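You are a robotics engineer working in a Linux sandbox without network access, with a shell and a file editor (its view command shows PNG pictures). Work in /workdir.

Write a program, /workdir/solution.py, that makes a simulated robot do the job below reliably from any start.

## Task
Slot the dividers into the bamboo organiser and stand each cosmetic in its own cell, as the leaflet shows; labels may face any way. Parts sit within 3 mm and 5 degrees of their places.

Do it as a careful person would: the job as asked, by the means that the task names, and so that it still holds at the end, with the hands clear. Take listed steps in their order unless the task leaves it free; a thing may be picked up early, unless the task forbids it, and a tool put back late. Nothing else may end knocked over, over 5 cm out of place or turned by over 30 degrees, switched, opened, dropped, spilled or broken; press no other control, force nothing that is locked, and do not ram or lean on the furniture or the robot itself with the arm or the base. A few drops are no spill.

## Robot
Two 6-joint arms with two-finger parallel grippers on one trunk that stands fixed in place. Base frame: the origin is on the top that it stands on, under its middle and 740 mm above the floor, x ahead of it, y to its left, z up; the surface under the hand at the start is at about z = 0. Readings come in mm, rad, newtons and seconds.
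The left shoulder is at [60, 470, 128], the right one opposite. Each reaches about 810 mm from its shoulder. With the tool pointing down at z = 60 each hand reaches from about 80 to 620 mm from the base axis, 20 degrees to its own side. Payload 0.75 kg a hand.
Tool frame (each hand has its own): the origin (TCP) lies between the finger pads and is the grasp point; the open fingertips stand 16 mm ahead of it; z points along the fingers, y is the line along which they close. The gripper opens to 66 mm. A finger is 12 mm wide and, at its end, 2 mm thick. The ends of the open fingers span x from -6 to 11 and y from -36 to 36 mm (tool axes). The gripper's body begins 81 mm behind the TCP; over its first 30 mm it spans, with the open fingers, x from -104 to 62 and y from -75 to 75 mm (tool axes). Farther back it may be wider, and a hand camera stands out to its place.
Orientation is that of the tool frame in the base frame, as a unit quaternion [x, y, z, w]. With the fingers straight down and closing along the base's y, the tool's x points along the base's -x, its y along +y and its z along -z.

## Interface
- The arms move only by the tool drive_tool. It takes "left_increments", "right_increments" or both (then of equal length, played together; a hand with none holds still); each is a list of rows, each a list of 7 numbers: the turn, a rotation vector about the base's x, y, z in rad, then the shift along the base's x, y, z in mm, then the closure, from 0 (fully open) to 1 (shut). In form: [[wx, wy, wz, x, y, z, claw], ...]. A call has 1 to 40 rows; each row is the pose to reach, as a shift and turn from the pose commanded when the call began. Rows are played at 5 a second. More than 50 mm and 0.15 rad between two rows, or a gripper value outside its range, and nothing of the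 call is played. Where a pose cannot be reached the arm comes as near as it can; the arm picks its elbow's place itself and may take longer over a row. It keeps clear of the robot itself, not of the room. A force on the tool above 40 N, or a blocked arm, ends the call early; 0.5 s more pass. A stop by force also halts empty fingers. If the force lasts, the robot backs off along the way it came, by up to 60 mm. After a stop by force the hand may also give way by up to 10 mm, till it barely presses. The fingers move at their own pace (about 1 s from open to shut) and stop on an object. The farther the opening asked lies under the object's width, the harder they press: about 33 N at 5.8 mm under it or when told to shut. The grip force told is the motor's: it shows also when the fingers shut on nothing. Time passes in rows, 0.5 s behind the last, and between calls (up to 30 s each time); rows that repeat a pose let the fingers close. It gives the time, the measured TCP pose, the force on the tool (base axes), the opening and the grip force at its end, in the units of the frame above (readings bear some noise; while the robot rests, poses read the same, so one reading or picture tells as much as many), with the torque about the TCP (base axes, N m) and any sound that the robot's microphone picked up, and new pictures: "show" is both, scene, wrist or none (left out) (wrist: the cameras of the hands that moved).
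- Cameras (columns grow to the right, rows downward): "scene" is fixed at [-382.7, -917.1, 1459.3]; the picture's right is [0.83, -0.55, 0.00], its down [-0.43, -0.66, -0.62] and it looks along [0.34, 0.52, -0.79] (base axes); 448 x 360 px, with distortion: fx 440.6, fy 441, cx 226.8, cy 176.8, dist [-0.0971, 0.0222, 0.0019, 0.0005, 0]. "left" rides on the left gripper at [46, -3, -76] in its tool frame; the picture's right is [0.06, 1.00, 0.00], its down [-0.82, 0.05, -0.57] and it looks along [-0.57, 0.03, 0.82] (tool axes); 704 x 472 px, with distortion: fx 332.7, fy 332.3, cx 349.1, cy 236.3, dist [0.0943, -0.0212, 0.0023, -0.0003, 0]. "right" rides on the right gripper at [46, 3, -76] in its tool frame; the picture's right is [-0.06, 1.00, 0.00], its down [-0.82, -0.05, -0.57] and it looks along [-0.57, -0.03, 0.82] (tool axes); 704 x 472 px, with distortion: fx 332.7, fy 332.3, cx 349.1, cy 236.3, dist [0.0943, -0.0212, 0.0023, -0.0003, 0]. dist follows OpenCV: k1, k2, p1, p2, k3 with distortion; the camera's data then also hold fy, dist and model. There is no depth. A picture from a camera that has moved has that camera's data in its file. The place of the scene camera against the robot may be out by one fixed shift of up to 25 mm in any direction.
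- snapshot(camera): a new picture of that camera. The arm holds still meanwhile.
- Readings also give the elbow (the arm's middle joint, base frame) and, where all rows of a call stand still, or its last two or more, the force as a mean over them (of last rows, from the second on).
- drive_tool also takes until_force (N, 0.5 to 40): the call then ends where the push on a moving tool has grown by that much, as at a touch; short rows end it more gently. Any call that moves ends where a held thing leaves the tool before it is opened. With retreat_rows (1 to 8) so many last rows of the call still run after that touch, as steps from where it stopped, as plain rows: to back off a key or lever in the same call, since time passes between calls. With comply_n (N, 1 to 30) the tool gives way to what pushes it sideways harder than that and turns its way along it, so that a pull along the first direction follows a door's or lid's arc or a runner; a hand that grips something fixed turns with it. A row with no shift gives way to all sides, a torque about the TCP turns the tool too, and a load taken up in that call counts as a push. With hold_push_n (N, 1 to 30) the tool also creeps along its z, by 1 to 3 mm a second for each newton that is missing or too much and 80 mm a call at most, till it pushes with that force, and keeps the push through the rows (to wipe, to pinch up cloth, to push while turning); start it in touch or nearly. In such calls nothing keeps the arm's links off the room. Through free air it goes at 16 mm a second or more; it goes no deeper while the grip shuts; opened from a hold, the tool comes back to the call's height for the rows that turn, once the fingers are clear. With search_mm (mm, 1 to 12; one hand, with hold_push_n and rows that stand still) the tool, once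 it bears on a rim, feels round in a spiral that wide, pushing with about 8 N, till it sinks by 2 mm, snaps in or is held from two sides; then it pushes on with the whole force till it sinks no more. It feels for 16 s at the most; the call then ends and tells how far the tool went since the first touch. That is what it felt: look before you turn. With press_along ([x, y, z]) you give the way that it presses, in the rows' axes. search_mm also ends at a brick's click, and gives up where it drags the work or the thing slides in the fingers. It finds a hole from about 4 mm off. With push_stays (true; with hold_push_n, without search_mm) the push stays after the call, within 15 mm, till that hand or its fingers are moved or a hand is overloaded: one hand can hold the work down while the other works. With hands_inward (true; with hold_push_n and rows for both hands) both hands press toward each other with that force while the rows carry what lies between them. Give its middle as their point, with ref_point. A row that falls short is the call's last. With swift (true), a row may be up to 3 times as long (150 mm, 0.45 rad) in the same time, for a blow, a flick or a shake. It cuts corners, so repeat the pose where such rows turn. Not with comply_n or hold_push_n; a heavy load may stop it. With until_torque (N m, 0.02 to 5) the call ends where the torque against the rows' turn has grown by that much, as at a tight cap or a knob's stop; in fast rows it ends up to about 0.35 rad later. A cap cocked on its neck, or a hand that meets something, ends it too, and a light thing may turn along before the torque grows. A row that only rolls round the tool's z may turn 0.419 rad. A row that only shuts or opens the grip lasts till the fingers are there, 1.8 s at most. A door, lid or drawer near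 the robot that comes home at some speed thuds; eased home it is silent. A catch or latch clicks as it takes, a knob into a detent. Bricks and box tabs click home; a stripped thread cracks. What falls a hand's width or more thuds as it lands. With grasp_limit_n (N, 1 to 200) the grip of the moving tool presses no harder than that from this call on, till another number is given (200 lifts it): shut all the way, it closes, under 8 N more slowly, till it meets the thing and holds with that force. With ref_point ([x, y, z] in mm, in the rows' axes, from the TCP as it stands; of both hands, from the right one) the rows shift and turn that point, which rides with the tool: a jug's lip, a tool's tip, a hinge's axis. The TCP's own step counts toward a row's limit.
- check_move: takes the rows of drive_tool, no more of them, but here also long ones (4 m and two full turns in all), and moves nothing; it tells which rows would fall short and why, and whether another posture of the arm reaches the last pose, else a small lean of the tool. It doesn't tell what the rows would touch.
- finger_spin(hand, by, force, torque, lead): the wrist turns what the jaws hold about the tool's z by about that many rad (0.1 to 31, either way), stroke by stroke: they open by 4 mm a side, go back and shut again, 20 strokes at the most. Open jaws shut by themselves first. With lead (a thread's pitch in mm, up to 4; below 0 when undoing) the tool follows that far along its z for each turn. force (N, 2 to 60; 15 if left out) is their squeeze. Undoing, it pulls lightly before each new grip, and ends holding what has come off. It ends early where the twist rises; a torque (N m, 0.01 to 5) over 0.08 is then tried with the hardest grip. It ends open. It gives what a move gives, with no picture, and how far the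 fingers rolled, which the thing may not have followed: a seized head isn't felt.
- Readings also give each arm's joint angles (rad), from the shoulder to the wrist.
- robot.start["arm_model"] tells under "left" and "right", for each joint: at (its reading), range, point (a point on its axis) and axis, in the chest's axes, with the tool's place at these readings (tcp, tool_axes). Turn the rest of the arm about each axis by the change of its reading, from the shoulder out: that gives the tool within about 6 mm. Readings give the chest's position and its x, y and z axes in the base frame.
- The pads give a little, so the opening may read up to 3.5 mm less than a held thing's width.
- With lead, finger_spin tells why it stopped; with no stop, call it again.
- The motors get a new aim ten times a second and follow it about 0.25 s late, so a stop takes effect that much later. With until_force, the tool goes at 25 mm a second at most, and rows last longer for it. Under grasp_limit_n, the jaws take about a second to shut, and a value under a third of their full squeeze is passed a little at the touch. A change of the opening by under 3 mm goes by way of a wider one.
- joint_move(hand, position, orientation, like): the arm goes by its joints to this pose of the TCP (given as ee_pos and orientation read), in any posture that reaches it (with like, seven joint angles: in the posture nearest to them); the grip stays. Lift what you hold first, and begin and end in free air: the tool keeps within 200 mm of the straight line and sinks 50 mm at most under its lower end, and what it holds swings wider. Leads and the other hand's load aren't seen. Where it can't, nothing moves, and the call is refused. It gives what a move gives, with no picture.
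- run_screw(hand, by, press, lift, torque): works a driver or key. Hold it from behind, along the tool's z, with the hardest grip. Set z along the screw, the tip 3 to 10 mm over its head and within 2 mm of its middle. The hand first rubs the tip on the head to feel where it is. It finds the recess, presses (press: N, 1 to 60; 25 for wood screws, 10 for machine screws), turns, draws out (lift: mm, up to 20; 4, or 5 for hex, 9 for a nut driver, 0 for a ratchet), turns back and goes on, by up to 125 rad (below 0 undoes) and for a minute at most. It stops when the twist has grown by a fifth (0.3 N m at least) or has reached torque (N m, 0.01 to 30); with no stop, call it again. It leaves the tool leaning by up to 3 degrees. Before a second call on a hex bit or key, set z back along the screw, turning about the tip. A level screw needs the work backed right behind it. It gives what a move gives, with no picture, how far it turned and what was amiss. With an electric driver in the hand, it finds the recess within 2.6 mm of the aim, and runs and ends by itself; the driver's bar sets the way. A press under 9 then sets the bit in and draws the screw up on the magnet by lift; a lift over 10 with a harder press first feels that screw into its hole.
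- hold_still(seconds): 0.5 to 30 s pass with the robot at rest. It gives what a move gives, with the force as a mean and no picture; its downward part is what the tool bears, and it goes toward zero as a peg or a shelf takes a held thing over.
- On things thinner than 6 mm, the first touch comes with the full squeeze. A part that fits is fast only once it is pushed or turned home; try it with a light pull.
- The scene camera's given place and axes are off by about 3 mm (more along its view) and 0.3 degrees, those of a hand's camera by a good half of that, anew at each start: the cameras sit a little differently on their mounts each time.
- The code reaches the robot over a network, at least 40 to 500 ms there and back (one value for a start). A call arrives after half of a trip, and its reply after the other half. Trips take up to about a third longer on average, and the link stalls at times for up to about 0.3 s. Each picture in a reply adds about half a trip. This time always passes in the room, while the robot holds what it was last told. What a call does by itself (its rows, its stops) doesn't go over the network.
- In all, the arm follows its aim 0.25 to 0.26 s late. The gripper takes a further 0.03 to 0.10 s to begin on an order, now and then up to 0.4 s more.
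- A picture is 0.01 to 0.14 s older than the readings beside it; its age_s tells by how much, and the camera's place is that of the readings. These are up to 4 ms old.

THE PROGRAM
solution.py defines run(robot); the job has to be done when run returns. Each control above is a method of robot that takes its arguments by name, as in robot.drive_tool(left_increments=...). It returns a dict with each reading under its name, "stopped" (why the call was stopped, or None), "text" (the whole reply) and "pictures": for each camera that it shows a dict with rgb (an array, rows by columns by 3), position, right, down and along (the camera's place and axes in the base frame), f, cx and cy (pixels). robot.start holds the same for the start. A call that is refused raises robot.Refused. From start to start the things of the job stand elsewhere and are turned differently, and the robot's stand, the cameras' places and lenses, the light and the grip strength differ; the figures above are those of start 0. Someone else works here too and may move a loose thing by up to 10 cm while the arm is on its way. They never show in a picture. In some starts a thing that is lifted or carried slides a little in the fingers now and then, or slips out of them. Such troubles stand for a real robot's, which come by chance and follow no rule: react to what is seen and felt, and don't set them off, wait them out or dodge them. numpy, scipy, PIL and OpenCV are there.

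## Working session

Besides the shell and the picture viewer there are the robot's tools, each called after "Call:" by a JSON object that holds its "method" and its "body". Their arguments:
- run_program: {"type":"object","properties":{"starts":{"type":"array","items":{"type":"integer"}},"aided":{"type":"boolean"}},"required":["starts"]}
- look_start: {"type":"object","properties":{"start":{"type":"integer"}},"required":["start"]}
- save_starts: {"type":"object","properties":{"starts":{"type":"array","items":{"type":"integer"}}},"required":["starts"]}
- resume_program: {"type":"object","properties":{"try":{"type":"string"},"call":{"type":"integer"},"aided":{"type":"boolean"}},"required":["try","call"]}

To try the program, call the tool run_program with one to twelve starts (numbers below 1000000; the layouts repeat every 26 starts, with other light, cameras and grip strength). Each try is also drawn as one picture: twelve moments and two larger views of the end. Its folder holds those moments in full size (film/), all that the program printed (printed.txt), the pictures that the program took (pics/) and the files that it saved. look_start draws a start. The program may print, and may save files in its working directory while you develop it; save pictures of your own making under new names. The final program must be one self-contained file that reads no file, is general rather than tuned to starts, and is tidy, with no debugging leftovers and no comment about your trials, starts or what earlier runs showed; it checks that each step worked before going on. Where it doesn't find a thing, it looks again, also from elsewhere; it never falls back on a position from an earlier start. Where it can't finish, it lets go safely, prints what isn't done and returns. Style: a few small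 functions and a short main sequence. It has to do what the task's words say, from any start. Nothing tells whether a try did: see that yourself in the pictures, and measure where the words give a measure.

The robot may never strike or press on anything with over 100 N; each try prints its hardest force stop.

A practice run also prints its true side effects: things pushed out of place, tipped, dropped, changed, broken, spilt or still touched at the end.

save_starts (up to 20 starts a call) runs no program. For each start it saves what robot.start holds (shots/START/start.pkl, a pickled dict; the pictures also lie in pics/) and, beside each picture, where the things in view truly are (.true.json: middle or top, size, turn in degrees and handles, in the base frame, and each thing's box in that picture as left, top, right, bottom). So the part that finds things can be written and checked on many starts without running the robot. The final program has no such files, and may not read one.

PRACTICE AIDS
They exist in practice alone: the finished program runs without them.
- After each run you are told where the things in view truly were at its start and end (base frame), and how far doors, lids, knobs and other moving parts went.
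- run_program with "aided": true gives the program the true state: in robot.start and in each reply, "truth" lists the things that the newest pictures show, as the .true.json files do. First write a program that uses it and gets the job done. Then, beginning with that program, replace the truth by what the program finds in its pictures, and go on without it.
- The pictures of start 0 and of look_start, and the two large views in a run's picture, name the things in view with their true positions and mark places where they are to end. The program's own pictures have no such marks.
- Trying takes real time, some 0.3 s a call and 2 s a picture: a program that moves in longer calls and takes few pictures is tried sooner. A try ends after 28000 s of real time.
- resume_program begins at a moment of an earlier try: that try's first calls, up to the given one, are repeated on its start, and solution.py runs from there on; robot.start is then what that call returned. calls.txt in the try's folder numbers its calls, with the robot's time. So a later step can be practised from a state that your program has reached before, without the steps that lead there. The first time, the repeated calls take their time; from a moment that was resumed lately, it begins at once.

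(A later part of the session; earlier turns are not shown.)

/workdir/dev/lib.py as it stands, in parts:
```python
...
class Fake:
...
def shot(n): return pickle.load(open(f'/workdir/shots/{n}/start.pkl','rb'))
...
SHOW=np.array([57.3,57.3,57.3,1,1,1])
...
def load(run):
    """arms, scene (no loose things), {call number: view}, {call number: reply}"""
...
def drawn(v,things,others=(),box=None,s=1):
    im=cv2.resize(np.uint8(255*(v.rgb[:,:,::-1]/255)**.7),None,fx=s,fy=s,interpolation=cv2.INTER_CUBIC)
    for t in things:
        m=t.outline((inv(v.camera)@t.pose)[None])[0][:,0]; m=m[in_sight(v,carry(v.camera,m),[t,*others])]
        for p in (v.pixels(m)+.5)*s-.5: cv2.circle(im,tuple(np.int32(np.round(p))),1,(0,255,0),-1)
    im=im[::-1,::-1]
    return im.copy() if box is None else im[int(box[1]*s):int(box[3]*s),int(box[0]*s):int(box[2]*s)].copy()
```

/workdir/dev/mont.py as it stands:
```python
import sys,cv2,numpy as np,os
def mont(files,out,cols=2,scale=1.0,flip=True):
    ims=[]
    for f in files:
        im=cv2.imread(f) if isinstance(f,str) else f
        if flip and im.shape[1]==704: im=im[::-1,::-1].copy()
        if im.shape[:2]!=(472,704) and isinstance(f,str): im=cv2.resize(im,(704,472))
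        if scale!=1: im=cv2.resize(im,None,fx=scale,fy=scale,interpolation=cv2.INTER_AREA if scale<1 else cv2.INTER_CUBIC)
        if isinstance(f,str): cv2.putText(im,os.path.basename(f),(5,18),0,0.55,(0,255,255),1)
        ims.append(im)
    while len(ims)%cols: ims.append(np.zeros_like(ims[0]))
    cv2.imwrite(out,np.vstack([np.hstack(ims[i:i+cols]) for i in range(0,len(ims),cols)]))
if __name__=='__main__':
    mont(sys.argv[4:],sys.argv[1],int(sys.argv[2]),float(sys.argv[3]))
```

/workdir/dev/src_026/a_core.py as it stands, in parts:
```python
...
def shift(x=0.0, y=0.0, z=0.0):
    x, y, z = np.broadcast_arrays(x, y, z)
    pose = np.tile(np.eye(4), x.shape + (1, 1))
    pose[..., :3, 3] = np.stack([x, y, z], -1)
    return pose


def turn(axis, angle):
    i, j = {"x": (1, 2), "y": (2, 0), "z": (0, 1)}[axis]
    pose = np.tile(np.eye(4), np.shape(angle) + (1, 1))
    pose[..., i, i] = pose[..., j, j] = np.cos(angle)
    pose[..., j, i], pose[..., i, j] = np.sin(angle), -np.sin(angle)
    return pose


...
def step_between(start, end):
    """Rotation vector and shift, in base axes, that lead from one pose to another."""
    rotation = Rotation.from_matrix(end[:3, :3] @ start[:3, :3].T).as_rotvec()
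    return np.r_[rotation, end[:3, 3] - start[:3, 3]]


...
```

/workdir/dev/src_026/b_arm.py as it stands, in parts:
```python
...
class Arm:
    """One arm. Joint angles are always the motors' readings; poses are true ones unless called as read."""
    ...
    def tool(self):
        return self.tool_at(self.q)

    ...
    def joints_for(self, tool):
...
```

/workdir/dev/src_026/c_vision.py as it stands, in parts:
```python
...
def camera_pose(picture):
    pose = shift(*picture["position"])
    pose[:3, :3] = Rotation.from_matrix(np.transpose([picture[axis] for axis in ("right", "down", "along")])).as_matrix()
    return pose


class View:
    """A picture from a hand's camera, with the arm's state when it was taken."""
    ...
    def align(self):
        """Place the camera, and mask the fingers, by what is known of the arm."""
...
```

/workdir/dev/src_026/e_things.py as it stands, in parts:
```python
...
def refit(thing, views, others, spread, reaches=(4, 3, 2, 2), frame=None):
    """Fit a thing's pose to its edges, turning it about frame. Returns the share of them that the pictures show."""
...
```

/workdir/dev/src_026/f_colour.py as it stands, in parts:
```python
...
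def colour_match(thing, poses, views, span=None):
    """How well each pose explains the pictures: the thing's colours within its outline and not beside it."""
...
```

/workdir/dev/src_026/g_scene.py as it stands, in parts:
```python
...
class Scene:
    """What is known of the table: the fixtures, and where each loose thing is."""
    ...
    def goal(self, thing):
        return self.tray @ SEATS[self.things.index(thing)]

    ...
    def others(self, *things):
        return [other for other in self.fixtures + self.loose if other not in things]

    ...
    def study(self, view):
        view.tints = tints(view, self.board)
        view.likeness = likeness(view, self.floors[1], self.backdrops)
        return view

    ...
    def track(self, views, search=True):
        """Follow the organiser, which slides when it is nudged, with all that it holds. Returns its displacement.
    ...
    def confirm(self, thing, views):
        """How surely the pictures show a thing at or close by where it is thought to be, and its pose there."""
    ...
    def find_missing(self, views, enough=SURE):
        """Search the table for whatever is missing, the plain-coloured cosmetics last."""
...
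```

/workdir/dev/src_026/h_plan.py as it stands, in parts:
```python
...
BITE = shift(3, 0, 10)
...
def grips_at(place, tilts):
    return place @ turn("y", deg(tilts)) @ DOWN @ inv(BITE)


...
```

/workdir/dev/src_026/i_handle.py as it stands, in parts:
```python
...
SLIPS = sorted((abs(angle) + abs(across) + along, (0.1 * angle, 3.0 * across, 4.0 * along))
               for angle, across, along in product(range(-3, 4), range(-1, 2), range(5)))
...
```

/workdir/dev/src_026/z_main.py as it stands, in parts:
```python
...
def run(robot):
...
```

View /workdir/v/p.png

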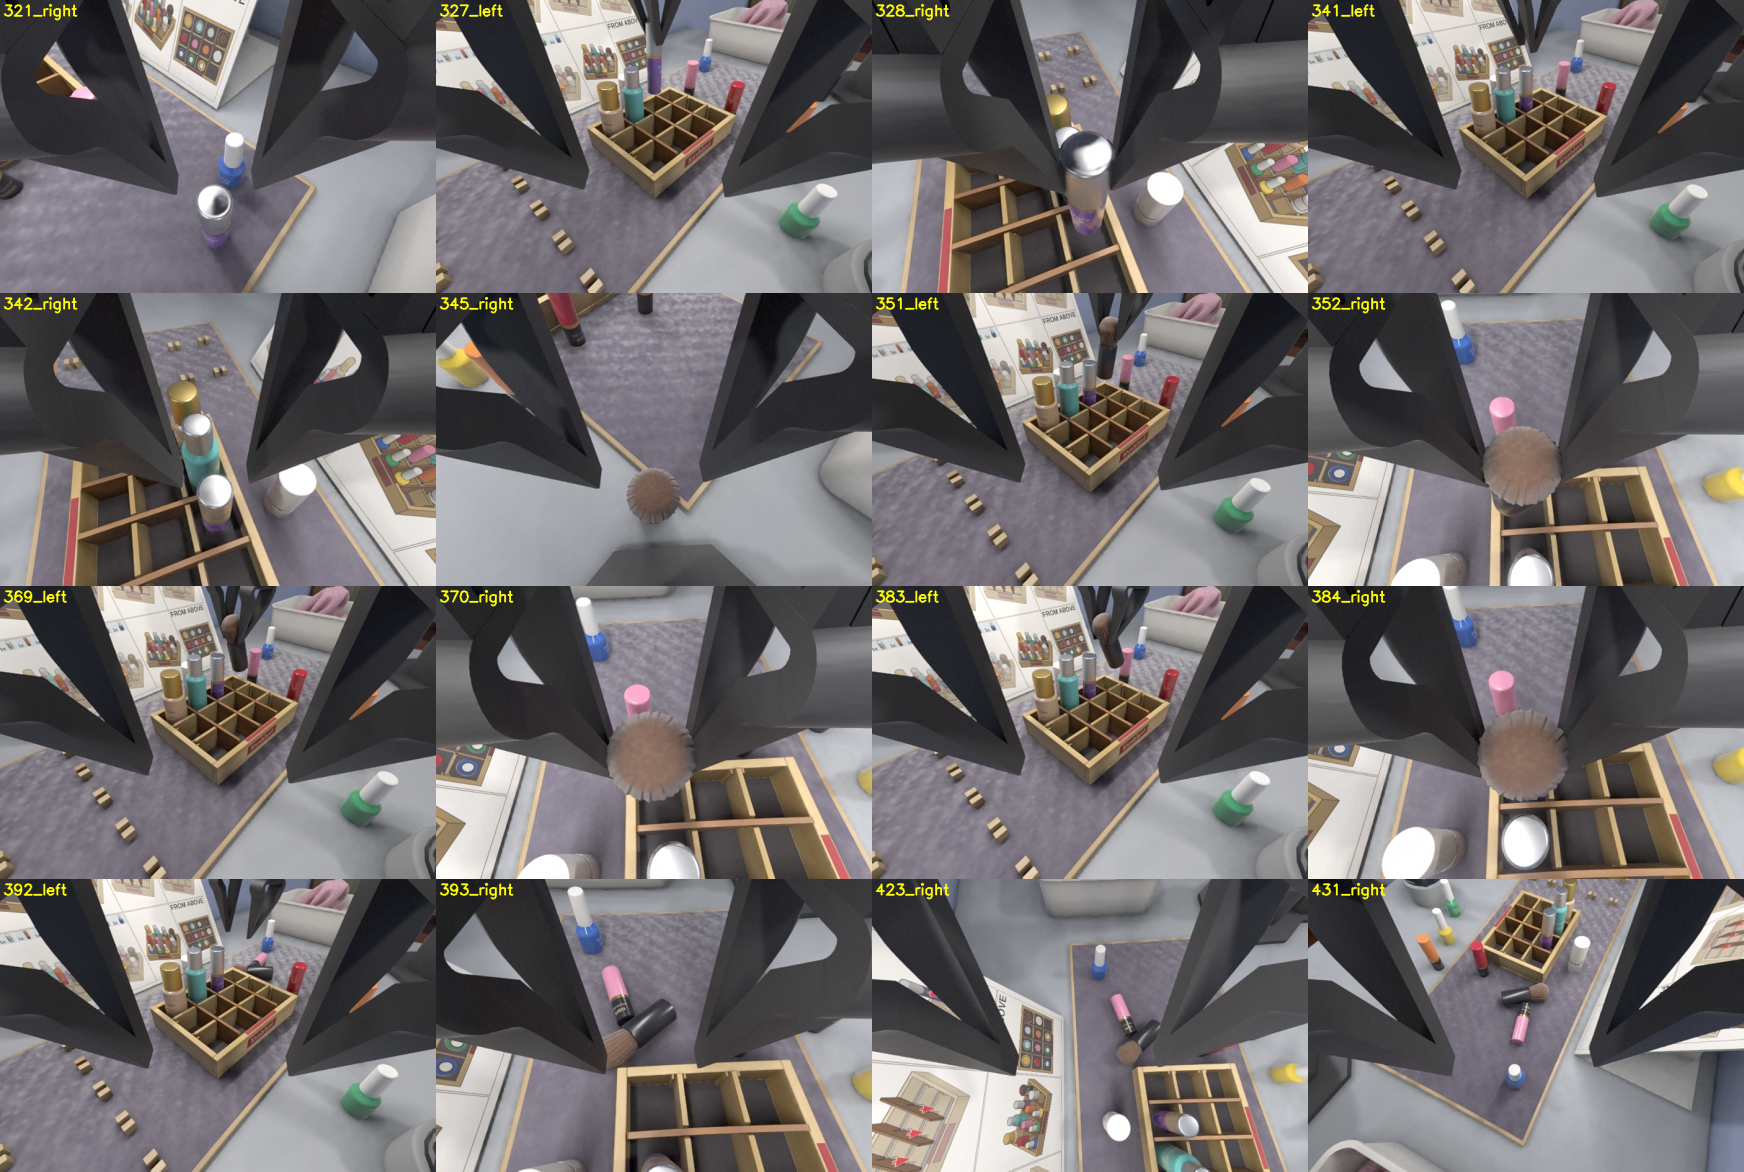

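Call:
{"method": "save_starts", "body": {"starts": [211,212,213,214,215,216,217,218,219,220,221,222]}}

```text
shots/211: start.pkl, pics/000_scene.true.json, pics/000_right.true.json, pics/000_left.true.json
shots/212: start.pkl, pics/000_scene.true.json, pics/000_right.true.json, pics/000_left.true.json
shots/213: start.pkl, pics/000_scene.true.json, pics/000_right.true.json, pics/000_left.true.json
shots/214: start.pkl, pics/000_scene.true.json, pics/000_right.true.json, pics/000_left.true.json
shots/215: start.pkl, pics/000_scene.true.json, pics/000_right.true.json, pics/000_left.true.json
shots/216: start.pkl, pics/000_scene.true.json, pics/000_right.true.json, pics/000_left.true.json
shots/217: start.pkl, pics/000_scene.true.json, pics/000_right.true.json, pics/000_left.true.json
shots/218: start.pkl, pics/000_scene.true.json, pics/000_right.true.json, pics/000_left.true.json
shots/219: start.pkl, pics/000_scene.true.json, pics/000_right.true.json, pics/000_left.true.json
shots/220: start.pkl, pics/000_scene.true.json, pics/000_right.true.json, pics/000_left.true.json
shots/221: start.pkl, pics/000_scene.true.json, pics/000_right.true.json, pics/000_left.true.json
shots/222: start.pkl, pics/000_scene.true.json, pics/000_right.true.json, pics/000_left.true.json
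```

```bash
cd /workdir/dev; sed -n 80,140p lib.py; ls; ls ../runs | tr '\n' ' '
```

```text
    im=cv2.resize(np.uint8(255*(v.rgb[:,:,::-1]/255)**.7),None,fx=s,fy=s,interpolation=cv2.INTER_CUBIC)
    for t in things:
        m=t.outline((inv(v.camera)@t.pose)[None])[0][:,0]; m=m[in_sight(v,carry(v.camera,m),[t,*others])]
        for p in (v.pixels(m)+.5)*s-.5: cv2.circle(im,tuple(np.int32(np.round(p))),1,(0,255,0),-1)
    im=im[::-1,::-1]
    return im.copy() if box is None else im[int(box[1]*s):int(box[3]*s),int(box[0]*s):int(box[2]*s)].copy()
base_explore.py
body.pkl
body2.pkl
body3.pkl
both.sh
build.py
calib.pkl
chk.py
colours.pkl
cover.py
crop.py
drop.py
dropc.py
e1.py
e2.py
e3.py
e4.py
e5.py
edge.py
edges.pkl
ends.py
fits.pkl
geo.py
kin.py
lib.py
m_div.py
m_obs.py
m_probe.py
m_survey.py
mont.py
p1.py
p2.py
p3.py
p4.py
p5.py
pics.py
pics2.py
plot.py
q1.py
q10.py
q11.py
q12.py
q13.py
q14.py
q15.py
q16.py
q17.py
q18.py
q19.py
q2.py
q3.py
q4.py
q5.py
q6.py
q7.py
q8.py
q9.py
r1.py
r10.py
r11.py
r12.py
r13.py
r14.py
r15.py
r15b.py
r16.py
r2.py
r20.py
r21.py
r22.py
r23.py
r24.py
r3.py
r30.py
r4.py
r5.py
r6.py
r7.py
r8.py
r9.py
reg.py
smoke.py
solution_026.py
src_022
src_023
src_025
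src_026
src_026pre
src_before_relay
sub.py
t1.py
t10.py
t11.py
t12.py
t13.py
t14.py
t15.py
t16.py
t17.py
t18.py
t19.py
t2.py
t20.py
t21.py
t22.py
t23.py
t24.py
t25.py
t3.py
t4.py
t5.py
t6.py
t7.py
t8.py
t9.py
u1.py
u10.py
u11.py
u2.py
u3.py
u4.py
u5.py
u6.py
u7.py
u8.py
u9.py
unused.py
w1.py
w2.py
w3.py
w4.py
w5.py
world0.pkl
world1.pkl
world10.pkl
world11.pkl
world14.pkl
world15.pkl
world17.pkl
world19.pkl
world2.pkl
world20.pkl
world21.pkl
world23.pkl
world4.pkl
world6.pkl
wrap.py
x1.py
x2.py
x3.py
x4.py
x5.py
x6.py
y1.py
y2.py
y3.py
y4.py
y5.py
y6.py
y7.py
002_start1 004_start0 005_start0 005_start12 006_start12 007_start0 007_start17 008_start0 008_start17 009_start1 009_start10 009_start11 009_start14 009_start15 009_start19 009_start2 009_start20 009_start21 009_start23 009_start4 009_start6 010_start0 010_start2 011_start0 012_start0 012_start3 012_start5 013_start0 013_start3 013_start5 014_start0 014_start3 015_start0 015_start3 015_start5 015_start7 016_start0 016_start14 016_start15 016_start17 016_start2 016_start5 017_start0 017_start14 017_start17 017_start2 017_start3 017_start5 018_start26 018_start27 018_start30 018_start32 018_start34 018_start36 018_start37 018_start38 018_start45 018_start46 018_start47 018_start49 019_start0 020_start27 021_start100 021_start101 021_start102 021_start103 021_start104 021_start105 021_start106 021_start107 022_start15 022_start53 022_start60 022_start75 023_start130 023_start131 023_start132 023_start136 023_start140 023_start141 023_start144 023_start147 023_start149 023_start150 024_start102 024_start136 024_start140 024_start144 024_start147 024_start150 024_start8 024_start9 025_start102 025_start200 025_start201 025_start202 025_start203 025_start204 025_start205 025_start206 025_start207 025_start208 025_start209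 025_start210 026_start211 026_start212 026_start213 026_start214 026_start215 026_start216 026_start217 026_start218 026_start219 026_start220 026_start221 026_start222 
```

```bash
cd /workdir/dev; cat >> lib.py <<'E'
def load2(run,gaps={}):
    """as load, from a run's pics folder; views keyed by picture number"""
    F=Fake(shot(int(run.split('start')[1]))); arms=[Arm(F,s) for s in('left','right')]; V={}
    for f in sorted(glob.glob(f'/workdir/runs/{run}/pics/*.json'),key=lambda f:int(f.split('/')[-1].split('_')[0])):
        n,side=f.split('/')[-1][:-5].split('_')
        if int(n)==0: continue
        p=json.load(open(f)); p['rgb']=cv2.imread(f[:-5]+'.png')[:,:,::-1]; A=arms[side=='right']
        A.q=A.joints_for(camera_pose(p)@inv(A.mount)); A.gap=gaps.get(int(n),66); V[int(n)]=View(A,p)
    first=list(V.values())[:16]; f=f'/workdir/runs/{run}/calib.pkl'; g=globals(); real=g['calibrate']
    if not os.path.exists(f): pickle.dump((*real(arms,first),[a.error for a in arms]),open(f,'wb'))
    tray,board,E=pickle.load(open(f,'rb'))
    for a,e in zip(arms,E): a.error=e
    for v in V.values(): v.align()
    g['calibrate']=lambda a,v:(tray,board); S=Scene(arms,first); g['calibrate']=real; S.first=first
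    return arms,S,V
E
export OMP_NUM_THREADS=1 OPENBLAS_NUM_THREADS=1
cat > r31.py <<'E'
from lib import *
from mont import mont
arms,S,V=load2('026_start216',{345:48,352:32,370:32,384:32,393:43})
S.find_missing(S.first)
b=S.things[8]; print(b.name,b.pose[:3,3])
for th in S.things[:8]: th.pose=S.goal(th)
for n in (345,352,370,384,393):
    print(n,V[n].tool[:3].T.ravel())
v=S.study(V[345]); s,p=S.confirm(b,[v]); print(s,p[:3,3]); b.pose=p
print(inv(v.tool)@b.pose)
src=v.tool@shift(z=50); print(inv(src)@b.pose, (src@BITE)[:3,3])
pickle.dump(inv(src)@b.pose,open('held216.pkl','wb'))
E
python r31.py
```

```text
kabuki brush [ 151.58 -369.92   -0.  ]
345 [  -0.7    -0.69    0.18   -0.71    0.71   -0.     -0.13   -0.13   -0.98  157.06 -362.59  131.14]
352 [   0.02    0.99    0.16    1.     -0.02   -0.     -0.      0.16   -0.99  337.52 -105.89  154.44]
370 [   0.02    1.      0.09    1.     -0.02    0.02    0.02    0.09   -1.    343.07 -102.4   139.69]
384 [  0.01   0.99   0.14   1.    -0.01   0.02   0.02   0.14  -0.99 335.91 -91.6  142.44]
393 [   0.02    0.99    0.1     1.     -0.02   -0.01   -0.01    0.1    -1.    338.5  -112.15  136.37]
0.864521399551351 [ 151.6  -369.85   -0.  ]
[[ -0.7   -0.69   0.18 -15.19]
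 [ -0.71   0.71  -0.    -0.84]
 [ -0.13  -0.13  -0.98 130.57]
 [  0.     0.     0.     1.  ]]
[[ -0.7   -0.69   0.18 -15.19]
 [ -0.71   0.71  -0.    -0.84]
 [ -0.13  -0.13  -0.98  80.57]
 [  0.     0.     0.     1.  ]] [ 147.34 -372.59   72.71]
```

```bash
cd /workdir/dev; export OMP_NUM_THREADS=1 OPENBLAS_NUM_THREADS=1
cat > r32.py <<'E'
from lib import *
from mont import mont
arms,S,V=load2('026_start216',{345:48,352:32,370:32,384:32,393:43})
S.find_missing(S.first)
b=S.things[8]
for th in S.things[:8]: th.pose=S.goal(th)
held=pickle.load(open('held216.pkl','rb'))
grip=grips_at(shift(z=72),np.array([10]))[0]
print(inv(grip))
A=arms[1]
class T: pass
ims=[]
S.track([S.study(V[341])]); S.track([S.study(V[342])],search=False)
for th in S.things[:8]: th.pose=S.goal(th)
for s,o in ((351,352),(369,370),(383,384)):
    side,own=S.study(V[s]),S.study(V[o]); A.q=own.q
    S.track([side]); m=S.track([own],search=False); side.camera=m@side.camera; print('moved',step_between(np.eye(4),inv(S.tray)@m@S.tray)*SHOW)
    b.pose=A.tool@held; bite=A.tool@BITE; print('prior',step_between(S.goal(b),b.pose)[3:],b.pose[:3,2])
    ims+=[drawn(side,[b],S.others(b),(300,0,500,200),3),drawn(own,[b],S.others(b),(250,180,450,380),3)]
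    found=[]
    for slip, (angle, across, along) in SLIPS:
        b.pose = bite @ shift(across, 0, along) @ turn("y", angle) @ inv(BITE) @ held
        share = refit(b, [side,own], S.others(b), (0.005, 0.06, 0.005, 2, 0.3, 2), (9, 6, 4, 3, 2), bite)
        found.append((share - 0.06 * (slip > 0) - 0.005 * slip, b.pose))
        if len(found)<12: print(slip,angle,across,along,round(share,2),step_between(np.eye(4), inv(bite) @ b.pose @ inv(held) @ BITE) * SHOW, colour_match(b,b.pose[None],[side]),colour_match(b,b.pose[None],[own]))
        if max(one[0] for one in found) > 0.7 - 0.02 * slip: break
    share,b.pose=max(found,key=lambda o:o[0]); print('best',share,len(found),step_between(np.eye(4), inv(bite) @ b.pose @ inv(held) @ BITE) * SHOW)
    ims+=[drawn(side,[b],S.others(b),(300,0,500,200),3),drawn(own,[b],S.others(b),(250,180,450,380),3)]
    if share>.3: held=inv(A.tool)@b.pose
mont(ims,'/workdir/v/p.png',4,.75,False)
E
python r32.py
```

```text
[[-0.98 -0.    0.17 -9.5 ]
 [ 0.    1.    0.    0.  ]
 [-0.17 -0.   -0.98 80.91]
 [ 0.    0.    0.    1.  ]]
moved [ 0.   -0.    0.01 -0.31 -0.38 -0.  ]
prior [-1.16 -8.34 56.48] [0.   0.02 1.  ]
0 0.0 0.0 0.0 0.26 [-0.13 -1.23 -0.06  5.09  0.39 -2.12] [0.27] [0.54]
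1 -0.1 0.0 0.0 0.22 [ 0.08 -7.04  0.02  2.39 -0.03 -0.37] [0.12] [0.48]
1 0.0 -3.0 0.0 0.15 [ 0.01  1.9   0.   -3.81 -0.03 -1.54] [0.08] [0.48]
1 0.0 0.0 4.0 0.34 [-0.05  1.03 -0.06  5.55  0.78 -1.81] [0.4] [0.55]
1 0.0 3.0 0.0 0.41 [-0.14  6.15 -0.04  6.67  0.74 -3.41] [0.53] [0.46]
1 0.1 0.0 0.0 0.39 [-0.11  8.24 -0.07  5.85  0.75 -3.  ] [0.48] [0.43]
2 -0.2 0.0 0.0 0.2 [ 0.05 -8.9   0.02  2.03 -0.04 -0.51] [0.12] [0.48]
2 -0.1 -3.0 0.0 0.21 [-0.   -3.77 -0.03 -4.16  0.2  -0.22] [0.08] [0.46]
2 -0.1 0.0 4.0 0.26 [-0.02 -3.3  -0.02  3.05  0.23 -0.27] [0.13] [0.51]
2 -0.1 3.0 0.0 0.31 [ 0.03 -4.51 -0.02  4.86  0.7  -0.57] [0.17] [0.51]
2 0.0 -3.0 4.0 0.2 [ 0.06 -1.77  0.04  0.85 -0.23  0.26] [0.06] [0.49]
best 0.41127904384647296 105 [-0.1   6.74 -0.03  6.52  0.7  -2.69]
moved [ 0.   -0.    0.02 -0.32 -0.29 -0.  ]
prior [ 7.02  3.99 44.44] [-0.02 -0.02  1.  ]
0 0.0 0.0 0.0 0.32 [ 0.08 -1.27  0.01  2.12  0.29 -3.95] [0.15] [0.41]
1 -0.1 0.0 0.0 0.28 [ 0.27 -5.93  0.04  1.19  0.41 -3.89] [0.14] [0.63]
1 0.0 -3.0 0.0 0.25 [ 0.03 -2.6   0.   -2.9   0.09 -3.74] [0.1] [0.61]
1 0.0 0.0 4.0 0.2 [-0.08 -2.29  0.    0.21  0.36  3.02] [0.09] [0.46]
1 0.0 3.0 0.0 0.3 [-0.06  0.91  0.02  2.5   0.31 -3.67] [0.17] [0.38]
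1 0.1 0.0 0.0 0.28 [-0.01  2.98  0.01  2.89  0.25 -3.44] [0.2] [0.4]
2 -0.2 0.0 0.0 0.32 [ -0.   -10.55   0.01   0.35   0.36  -2.55] [0.13] [0.53]
2 -0.1 -3.0 0.0 0.27 [ 0.07 -2.08 -0.   -3.74  0.28 -2.97] [0.07] [0.61]
2 -0.1 0.0 4.0 0.23 [ 0.1  -5.97  0.02 -0.45  0.31  2.98] [0.1] [0.6]
2 -0.1 3.0 0.0 0.3 [ 0.13 -5.81  0.04  1.26  0.3  -3.66] [0.14] [0.62]
2 0.0 -3.0 4.0 0.23 [ 0.06 -2.86  0.01 -3.41  0.01  2.52] [0.07] [0.58]
best 0.32378402486152574 105 [ 0.08 -1.27  0.01  2.12  0.29 -3.95]
moved [ 0.   -0.    0.1  -0.44 -0.47 -0.  ]
prior [-0.02 19.22 51.75] [-0.02 -0.05  1.  ]
0 0.0 0.0 0.0 0.26 [-0.02 -0.53 -0.01  0.01 -0.12 -0.62] [0.14] [0.52]
1 -0.1 0.0 0.0 0.22 [-0.15 -6.93 -0.01  0.67  0.28 -0.29] [0.15] [0.63]
1 0.0 -3.0 0.0 0.33 [ 0.03 -1.69  0.    0.79  0.33 -5.86] [0.19] [0.59]
1 0.0 0.0 4.0 0.19 [-0.04  0.73 -0.01 -0.42 -0.17  3.77] [0.12] [0.45]
1 0.0 3.0 0.0 0.26 [ 0.02  3.2   0.05  4.04  0.52 -4.34] [0.21] [0.48]
1 0.1 0.0 0.0 0.29 [-0.16  2.18 -0.01  1.82  0.08 -4.87] [0.2] [0.48]
2 -0.2 0.0 0.0 0.25 [  0.09 -11.83   0.04  -0.97   0.5    0.52] [0.14] [0.51]
2 -0.1 -3.0 0.0 0.26 [-0.08 -5.15 -0.01 -0.05  0.03 -4.89] [0.17] [0.63]
2 -0.1 0.0 4.0 0.2 [-0.1  -6.66  0.   -0.89  0.25  4.35] [0.09] [0.62]
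2 -0.1 3.0 0.0 0.19 [-0.   -6.42  0.04  3.59  0.41 -0.24] [0.15] [0.54]
2 0.0 -3.0 4.0 0.22 [-0.14 -2.08 -0.01 -0.93  0.02  3.11] [0.12] [0.53]
best 0.29228605336944846 105 [ 0.03  1.31  0.    0.8   0.37 -4.99]
```

View /workdir/v/p.png

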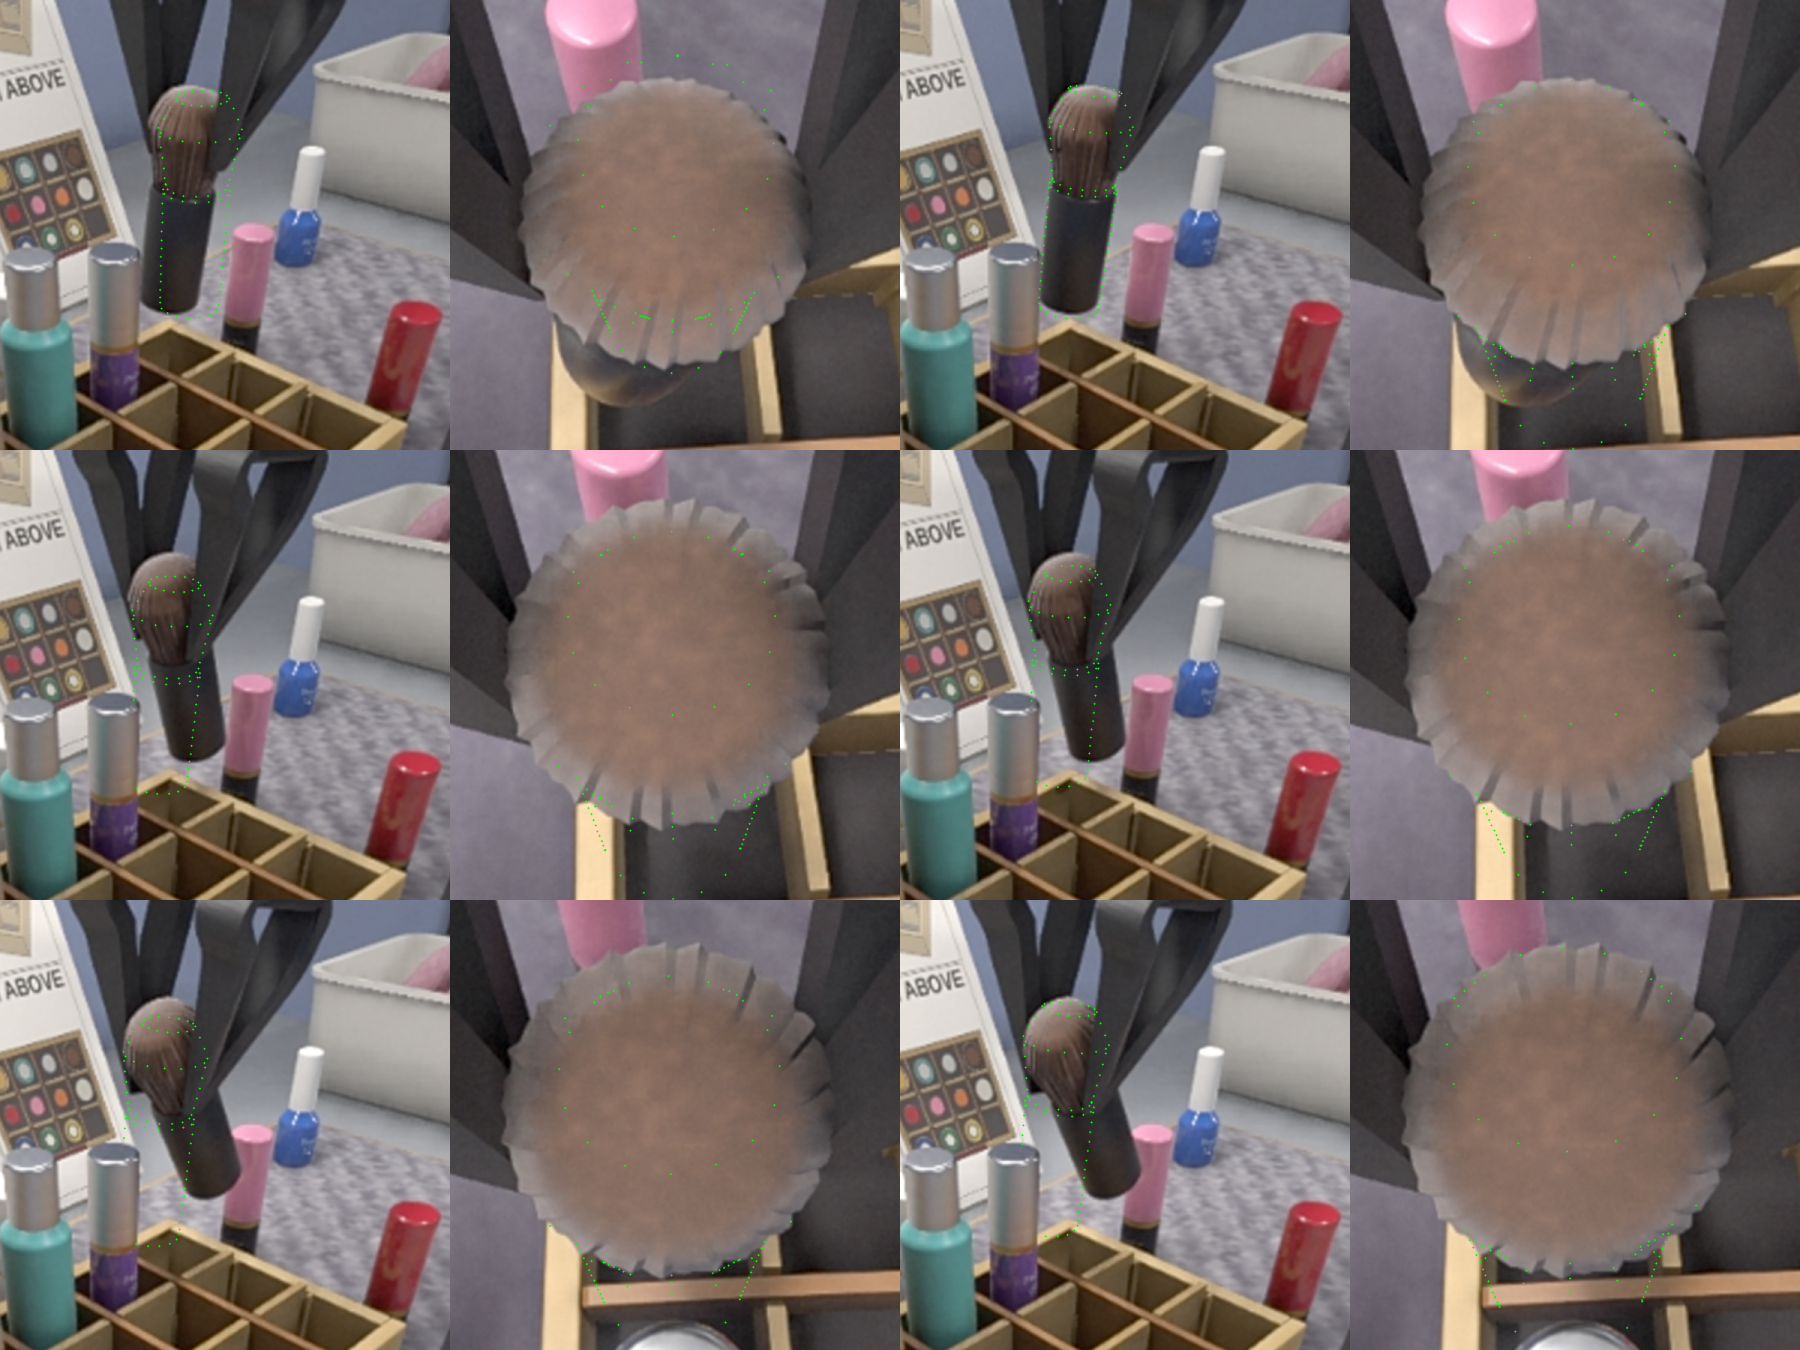

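```bash
cd /workdir/runs; for r in 023_* 024_* 025_*; do echo "== $r"; awk '/MOVE/{on=($0~/kabuki/)} on&&/MOVE|gripped|in hand|BLOCKED|PLACED|TROUBLE/' $r/notes.txt | cut -c1-170 | sed 's/kabuki brush//; s/  */ /g'; done | head -230
```

```text
== 023_start130
[324] MOVE [('right', 34)] 42.19 [115.41 -39.74 0. ] [338.39 -38.94 16. ] [0. 0. 0.]
[331] gripped 32.00 34.16 [-0.33 0.73 0.17 -0.49 0.1 0.64] [-0.2 3. -0.1]
[336] in hand [0.6 0.42] 0.47 105 [-0. 1.07 -0.01 0.2 0.13 -0.54] 31.80
[350] PLACED True [-0. 0. 0. 0.5 1.06 0. ]
== 023_start131
[268] MOVE [('left', 34)] 38.49 [493.56 38.54 8. ] [382.24 -40.74 16. ] [ 0. 20. 20.]
[275] gripped 32.00 34.16 [-0.05 -0.25 0.03 -1.12 -0.27 0.61] [ 4.4 -3.6 0.5]
[280] in hand [0.64 0.48] 0.49 102 [ 0.25 0.24 0.08 1. 0.15 -0.59] 32.00
[290] PLACED True [-0. -0. 0. -0.09 -0.45 0. ]
== 023_start132
[370] MOVE [('right', 29)] 23.49 [ 448.32 -348.73 11.26] [ 430. -180. 8.] [50.63 10.4 60. ]
[375] gripped 28.50 29.35 [ 0.47 -0.22 0.2 -0.02 -0.58 0.59] [ 0.5 -0.1 -0.3]
[381] in hand [0.77 0.58] 0.62 18 [ 0.03 -0.63 -0.06 -0.1 0.05 1.62] 28.50
[386] PLACED True [-0. -0. -0.18 -0.54 0.1 0. ]
[386] MOVE [('right', 34)] 42.49 [ 429.63 -179.54 8. ] [388.76 -47.16 16. ] [0. 0. 0.]
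[392] gripped 31.80 34.16 [ 0.26 0.19 -0.15 0.39 0.4 0.75] [2.3 1.1 0.4]
[397] in hand [0.62 0.39] 0.43 105 [ 0.14 0.59 -0.01 -0.88 0.18 -0.64] 31.80
[412] PLACED True [ 0. 0. 0. -0.11 -1.62 0. ]
== 023_start136
[263] MOVE [('right', 34)] 40.65 [ 99.46 -64.78 -0. ] [329.42 7.39 16. ] [ 0. 10. 10.]
[268] gripped 31.80 34.16 [ 0.24 0.21 0.06 1.54 0.16 -0.01] [ 0.8 0.2 -0.4]
[272] in hand [0.64 0.5 ] 0.52 102 [ 0.06 -1.08 0.01 -0.28 -0.05 -0.48] 31.80
[284] PLACED True [ 0. -0. -0. -1.24 0.65 0. ]
== 023_start140
[661] MOVE [('right', 34)] 42.49 [ 178.06 -261.65 8. ] [311.05 2.78 16. ] [0. 0. 0.]
[667] gripped 32.10 34.16 [ 0.4 -0.15 0.1 0.25 0.79 2.44] [-1.9 -2.1 0.5]
[671] in hand [0.61 0.34] 0.45 105 [ 0.09 -0.69 -0. 0.76 -0.17 -1.48] 32.10
[682] PLACED True [-0. 0. 0. 1.73 -0.34 0. ]
== 023_start141
[371] MOVE [('right', 34)] 42.49 [ 313.87 -382.12 0. ] [394.3 -47.33 16. ] [0. 0. 0.]
[376] gripped 31.90 34.16 [ 0.01 0.12 0.26 -0.32 0.71 0.88] [2.6 1.4 0.3]
[380] in hand [0.58 0.21] 0.38 105 [ 0.05 3.44 0. 0.71 0.18 -2.51] 31.50
[390] PLACED True [ 0. -0. -0. -0.75 0.78 -0. ]
[526] MOVE [('right', 34)] 34.93 [391.4 -42.42 16. ] [395.01 -46.97 16. ] [ 0. 10. 10.]
[531] gripped 31.90 34.16 [-0.25 0.26 -0.19 -0.81 1.36 0.26] [-0.2 1.2 -0.2]
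[536] in hand [0.75 0.41] 0.53 92 [-1.1 -0.15 0.18 0.48 0.87 -0.93] 31.50
[547] PLACED True [-0. -0. -0. -0.7 0.45 0. ]
== 023_start144
[399] MOVE [('right', 34)] 40.65 [198.87 66.67 0. ] [380.22 9.22 16. ] [ 0. 10. 10.]
[405] gripped 32.20 34.16 [ 0.06 0.52 -0.25 0.6 -0.38 3.79] [ 0.1 -2.3 -0.3]
[411] in hand [0.66 0.48] 0.57 92 [ 0.57 0.11 0.1 1.7 -0.4 -1.06] 32.20
[420] PLACED True [ 0. 0. 0. 0.75 -0.6 -0. ]
== 023_start147
[343] MOVE [('right', 34)] 42.49 [ 261.81 -122.02 8. ] [377.69 -45.51 16. ] [0. 0. 0.]
[349] gripped 31.20 34.16 [-0.19 -0.62 0.08 0.62 -0.24 -1.74] [2.7 4.2 0.9]
[353] TROUBLE dropped [379. -43. 154.]
[394] MOVE [('right', 34)] 42.49 [376.64 -47.47 16. ] [377.97 -45.44 16. ] [0. 0. 0.]
[399] gripped 31.50 34.16 [ 0.17 -0.08 -0.08 -0.47 -0.52 0.23] [-3.9 -4.5 0.5]
[404] in hand [0.58 0.46] 0.47 105 [ 0.17 0.14 -0. 0.93 -0.02 0.44] 31.50
[418] PLACED True [-0. 0. 0. 1.65 2.37 0. ]
[418] MOVE [('right', 34)] 42.49 [379.31 -43.31 16. ] [377.66 -45.67 16. ] [0. 0. 0.]
[423] gripped 31.50 34.16 [ 0.07 -0.24 -0.13 1.17 0.09 -0.35] [7. 9.1 3.8]
[427] in hand [0.6 0.41] 0.45 105 [-0.02 0.54 -0.02 -1.23 0.36 -0.11] 31.50
[437] PLACED True [ 0. -0. -0. 0.57 0.87 0. ]
== 023_start149
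[308] MOVE [('left', 34)] 40.65 [115.13 72.63 0. ] [379.24 7.75 16. ] [ 0. 10. 10.]
[317] gripped 31.30 34.16 [-0.34 0.04 -0.04 0.63 0.2 -0.34] [ 1. -4.2 0.2]
[322] in hand [0.57 0.31] 0.44 105 [-0.15 -0.15 -0.03 0.18 -0. -0.52] 31.30
[336] PLACED True [-0. 0. -0. -0.16 -0.4 -0. ]
== 023_start150
[332] MOVE [('right', 34)] 40.65 [412.4 -59.78 8. ] [384.54 6.69 16. ] [ 0. 10. 10.]
[338] gripped 31.90 34.16 [-0.12 0.04 0.07 -0.21 -0.79 0.31] [ 0.1 -0.1 0.4]
[342] in hand [0.63 0.4 ] 0.49 105 [-0.26 0.58 0.06 0.9 0.35 -0.6 ] 31.90
[353] PLACED True [-0. 0. 0. -0.67 1.62 0. ]
== 024_start102
== 024_start136
[314] MOVE [('left', 34)] 40.65 [ 99.86 -64.94 -0. ] [328.51 9.83 16. ] [ 0. 10. 10.]
[321] gripped 32.20 34.16 [ 0.09 -0.13 -0.21 -0.51 0.17 0.89] [-0.7 4.6 0.5]
[326] in hand [0.5 0.42] 0.46 105 [-0.17 0.27 -0.03 0.19 0.18 -0.37] 32.20
[335] PLACED True [-0. -0. -0. -0.54 0.66 -0. ]
== 024_start140
[382] MOVE [('right', 34)] 42.49 [ 178.33 -260.92 8. ] [327.45 2.19 16. ] [0. 0. 0.]
[387] gripped 31.50 34.16 [-0.32 -0.2 0.06 0.7 0.67 -0.19] [1.2 0.5 0.2]
[391] in hand [0.52 0.33] 0.43 105 [ 0.1 1.03 -0. -0.13 -0.18 -1.57] 31.50
[403] PLACED True [0. 0. 0. 0.17 1.77 0. ]
== 024_start144
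[330] MOVE [('right', 34)] 40.65 [198.79 66.68 0. ] [382.65 7.97 16. ] [ 0. 10. 10.]
[336] gripped 32.20 34.16 [-0.49 -0.27 -0.09 -0.05 0.19 1.88] [ 0.4 -0.3 -0.4]
[341] in hand [0.61 0.39] 0.50 105 [-0.07 0.66 0.01 0.06 0.15 -0.46] 32.20
[350] PLACED True [-0. -0. -0. -1.82 -0.64 0. ]
== 024_start147
[296] MOVE [('right', 34)] 42.49 [ 261.98 -121.99 8. ] [380.97 -44.02 16. ] [0. 0. 0.]
[302] gripped 31.90 34.16 [-0.47 0.15 -0.16 -0.02 -0.64 1.39] [1. 4.2 0. ]
[306] in hand [0.6 0.26] 0.43 105 [-0.04 0.33 -0. -0.56 0.39 -0.17] 31.90
[313] PLACED True [ 0. 0. 0. -0.92 1.07 0. ]
== 024_start150
[244] MOVE [('right', 34)] 40.65 [412.7 -59.92 8. ] [384.89 6.96 16. ] [ 0. 10. 10.]
[251] gripped 32.20 34.16 [-0.04 -0.57 -0.07 0.5 -0.2 0.11] [2.4 2.6 0. ]
[255] in hand [0.63 0.41] 0.52 105 [-0.38 0.76 0.07 0.52 0.3 -0.36] 32.20
[263] PLACED True [-0. -0. -0. -1.62 1.71 0. ]
[263] MOVE [('left', 34)] 40.65 [383.75 8.54 16. ] [385.37 6.83 16. ] [ 0. 10. 10.]
[270] gripped 32.20 34.16 [-0.06 0.1 0.09 0.98 -0.1 0.47] [ 9.4 -11.5 2. ]
[275] in hand [0.56 0.36] 0.46 105 [ 0.1 0.52 -0.02 -0.43 -0.07 0.39] 32.20
[290] PLACED True [ 0. -0. -0. 0.02 -1.62 0. ]
== 024_start8
[414] MOVE [('right', 34)] 40.65 [ 151.36 -369.56 -0. ] [320.33 -74.88 16. ] [ 0. 10. 10.]
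[420] gripped 31.20 34.16 [-0.13 0.15 0.19 0.85 0.26 -0.66] [1. 0.3 1.3]
[424] in hand [0.59 0.48] 0.53 105 [ 0.04 0.87 0.01 0.16 0.08 -1.05] 31.20
[431] PLACED True [-0. -0. -0. 0.21 1.82 0. ]
== 024_start9
[265] MOVE [('right', 34)] 42.49 [ 229.3 -406.14 -0. ] [380.58 -52.4 16. ] [0. 0. 0.]
[271] gripped 31.70 34.16 [ 0.29 0.15 -0.17 -0.47 -0.11 0.15] [2.2 1.8 0.7]
[275] in hand [0.58 0.43] 0.43 105 [ 0.15 0.44 -0.01 -0.03 0.11 -0.71] 31.70
[285] PLACED True [0. 0. 0. 0.35 0.9 0. ]
== 025_start102
[268] MOVE [('right', 34)] 40.43 [471.02 -97.68 8. ] [384.63 -42.86 16. ] [ 0. 10. 10.]
[278] gripped 32.20 34.16 [ 0.02 0.12 -0.2 -1.05 -0.18 1.71] [-0.2 0.8 -0.6]
[283] in hand [0.64 0.4 ] 0.52 105 [ 0.06 0.07 0.01 -0.3 -0.01 -0.84] 32.20
[294] PLACED True [ 0. -0. -0. 0. 0.71 0. ]
== 025_start200
[384] MOVE [('right', 34)] 42.49 [ 255.51 -193.07 8. ] [382.03 -93.52 16. ] [0. 0. 0.]
[391] gripped 30.90 34.16 [-0.6 -0.38 0.18 0.34 0.21 -1.69] [-0.7 -0.8 0.1]
[395] in hand [0.61 0.26] 0.44 105 [-0.12 2.46 0.01 -0.69 0.5 -1.13] 30.60
[402] PLACED True [ 0. 0. 0. -5.25 3.8 0. ]
[402] MOVE [('right', 34)] 42.49 [376.41 -89.38 16. ] [381.66 -93.18 16. ] [0. 0. 0.]
[408] gripped 30.90 34.16 [-0.05 -0.14 0.06 0.91 -0.25 -0.98] [ 0.4 -0.6 -0.7]
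[412] in hand [0.6 0.27] 0.44 105 [-0.21 1.43 0. 0.1 0.41 -0.02] 30.90
[424] PLACED True [ 0. 0. 0. -0.92 2. 0. ]
[424] MOVE [('right', 34)] 42.49 [381.03 -91.23 16. ] [381.95 -93.23 16. ] [0. 0. 0.]
[431] gripped 31.60 34.16 [ 0.36 0.49 -0.07 0.88 0.13 -0.29] [7. 7.7 2.7]
[435] in hand [0.55 0.42] 0.41 105 [ 0.15 0.72 -0.01 -0.76 0.12 -5.43] 30.30
[445] PLACED True [-0. 0. 0. 1.1 2.14 0. ]
[445] MOVE [('right', 34)] 42.49 [382.88 -91.03 16. ] [381.78 -93.17 16. ] [0. 0. 0.]
[451] gripped 32.00 34.16 [ 0.21 0.45 0.07 -0.02 -0.37 1.29] [ 3.1 2.3 -1. ]
[455] in hand [0.56 0.28] 0.42 105 [-0.07 0.96 0. -0.6 0.15 -0.22] 32.00
[464] PLACED True [ 0. 0. 0. 0.79 0.13 -0. ]
== 025_start201
[324] MOVE [('left', 34)] 40.05 [114.35 73.04 0. ] [375.44 11.74 16. ] [ 0. 10. 10.]
[333] gripped 31.80 34.16 [ 0.32 -0.07 -0.05 -0.36 1.41 0.61] [ 0.6 2.4 -0.6]
[338] in hand [0.53 0.44] 0.48 105 [ 0.02 0.23 -0. -0.41 0.25 -0.44] 31.80
[347] PLACED True [-0. -0. 0. 1.16 1.42 -0. ]
== 025_start202
[329] MOVE [('right', 34)] 39.23 [412.33 -59.61 8. ] [383.3 4.41 16. ] [ 0. 10. 10.]
[335] gripped 31.90 34.16 [ 0.2 -0.34 0.21 0.43 1.13 1.36] [ 1.5 1. -0.6]
[339] in hand [0.66 0.33] 0.50 105 [ 0.21 0.71 -0.05 0. -0.52 -0.71] 31.90
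[351] PLACED True [-0. 0. -0. -0.42 0.93 0. ]
== 025_start203
[326] MOVE [('right', 34)] 40.35 [ 396.17 -242.75 8. ] [340.72 6.45 16. ] [ 0. 10. 10.]
[332] gripped 32.20 34.16 [ 0.04 -0.3 -0.05 0.15 0.48 2.14] [-1.2 -1.4 -0.1]
[336] in hand [0.64 0.36] 0.50 105 [-0. -0.5 -0. 0.16 -0.15 -0.68] 32.20
[348] PLACED True [ 0. -0. 0. -0.13 0.21 0. ]
== 025_start204
[312] MOVE [('right', 34)] 38.79 [ 289.91 -336.01 -0. ] [392.09 6.49 16. ] [ 0. 10. 10.]
[317] gripped 32.00 34.16 [-0.18 -0.04 0.05 0.57 1.15 0.16] [2.2 2.8 0.5]
[321] in hand [0.64 0.37] 0.51 105 [ 0.1 0.92 -0.02 0.32 -0.13 0.55] 32.00
[337] PLACED True [-0. 0. -0. -1.21 0.98 0. ]
== 025_start205
[282] MOVE [('right', 34)] 42.47 [ 382.4 -178.2 8. ] [338. -38.24 16. ] [0. 0. 0.]
[288] gripped 32.10 34.16 [-0.53 0.07 0.1 -0.56 -0.67 1.35] [-0.2 -0.8 -0.3]
[292] in hand [0.67 0.34] 0.50 105 [ 0.01 0.17 -0. -0.08 0.34 -0.69] 32.10
[306] PLACED True [ 0. -0. -0. 1.56 0.44 0. ]
== 025_start206
[371] MOVE [('right', 34)] 40.43 [471.35 -97.45 8. ] [385.9 -46.01 16. ] [ 0. 10. 10.]
[377] gripped 31.60 34.16 [-0.37 0.72 -0.09 -1.06 -0.99 -0.31] [-3.3 -3.4 -0.5]
[382] in hand [0.57 0.27] 0.42 105 [-0.22 7.58 -0.02 -0.88 -0.12 -1.48] 31.10
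[385] BLOCKED
[388] in hand [0.53 0.41] 0.29 105 [ -0.21 -17.11 -0.04 -1.46 0.15 -2.57] 30.50
[393] BLOCKED
[396] in hand [0.39 0.52] 0.33 105 [-0.07 4.43 -0.02 2.6 0.23 -1.77] 30.20
[409] PLACED True [ 0. -0. -0. -0.76 -20.87 -0. ]
[409] MOVE [('right', 34)] 41.34 [386.16 -67.57 16. ] [386.92 -46.69 16. ] [0. 0. 0.]
[418] gripped 0.00 34.16 [-0.08 -0.41 -0.04 0.2 0.62 0.37] [2. 1.3 0. ]
[418] TROUBLE the fingers missed the 
[459] MOVE [('right', 34)] 31.46 [ 395.45 -135.58 20.43] [386.79 -46.48 16. ] [53.11 14.16 40. ]
[465] gripped 32.10 34.16 [-0.23 0.1 -0.11 0.15 0.63 -0.17] [0.5 1.4 0.1]
[470] in hand [0.71 0.41] 0.56 102 [ 0.05 0.06 -0.04 0.16 0.08 1.42] 32.10
[478] PLACED True [ 0. -0. -0. 0.07 -1. -0. ]
== 025_start207
[262] MOVE [('left', 34)] 40.76 [152.02 80.8 0. ] [340.54 3.47 16. ] [0. 0. 0.]
[269] gripped 31.60 34.16 [ 0.34 0.05 0.06 0.79 0.7 -0.5 ] [ 0.6 0.4 -0.2]
[274] in hand [0.55 0.32] 0.43 105 [-0.19 0.46 0.01 0.18 0.43 -0.4 ] 31.60
[281] PLACED True [ 0. -0. -0. -0.63 0.76 0. ]
== 025_start208
[258] MOVE [('right', 34)] 42.49 [115.94 -39.84 -0. ] [335.79 -42.56 16. ] [0. 0. 0.]
[266] gripped 31.90 34.16 [ 0.43 0.38 0.25 -0.63 -0.08 0.51] [-0.5 -0.6 0.4]
[271] in hand [0.48 0.36] 0.42 105 [-0.09 0.03 0. 0.79 -0.32 -2.19] 31.90
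[280] PLACED True [-0. -0. -0. 0.99 -0.99 0. ]
== 025_start209
[297] MOVE [('left', 34)] 36.21 [493.82 37.56 8. ] [383.05 -43.21 16. ] [ 0. 20. 20.]
[305] gripped 31.30 34.16 [ 0.02 0.26 -0.03 -0.34 0.22 -0.76] [ 4. -4.7 -1.1]
[310] in hand [0.67 0.34] 0.39 105 [-0.26 -0.51 -0.09 0.19 -0.18 -0.16] 31.30
[322] PLACED True [-0. 0. 0. 1.16 -0.54 -0. ]
== 025_start210
[315] MOVE [('right', 29)] 23.79 [ 448.39 -348.49 11.17] [ 430. -180. 8.] [49.83 11.02 60. ]
[323] gripped 28.50 29.35 [-1.07 -0.55 -0.19 0.62 -0.02 -0.22] [ 1. 0.1 -0.6]
[329] in hand [0.7 0.55] 0.63 35 [ 0.13 0.24 -0.23 0.01 0.08 -0.05] 28.50
[335] PLACED True [-0. 0. -0.3 -1.23 -0.43 0. ]
[335] MOVE [('right', 34)] 41.36 [ 429.29 -180.55 8. ] [388.89 -45.97 16. ] [0. 0. 0.]
[342] gripped 31.70 34.16 [ 0.5 0.64 0.32 -0.06 -0.31 -0.05] [-2.1 -1.2 -0.3]
[348] in hand [0.6 0.33] 0.47 105 [-0.02 0.14 0. 1.11 -0.18 -1.87] 31.70
[359] PLACED True [-0. -0. -0. 0.18 1. 0. ]
```

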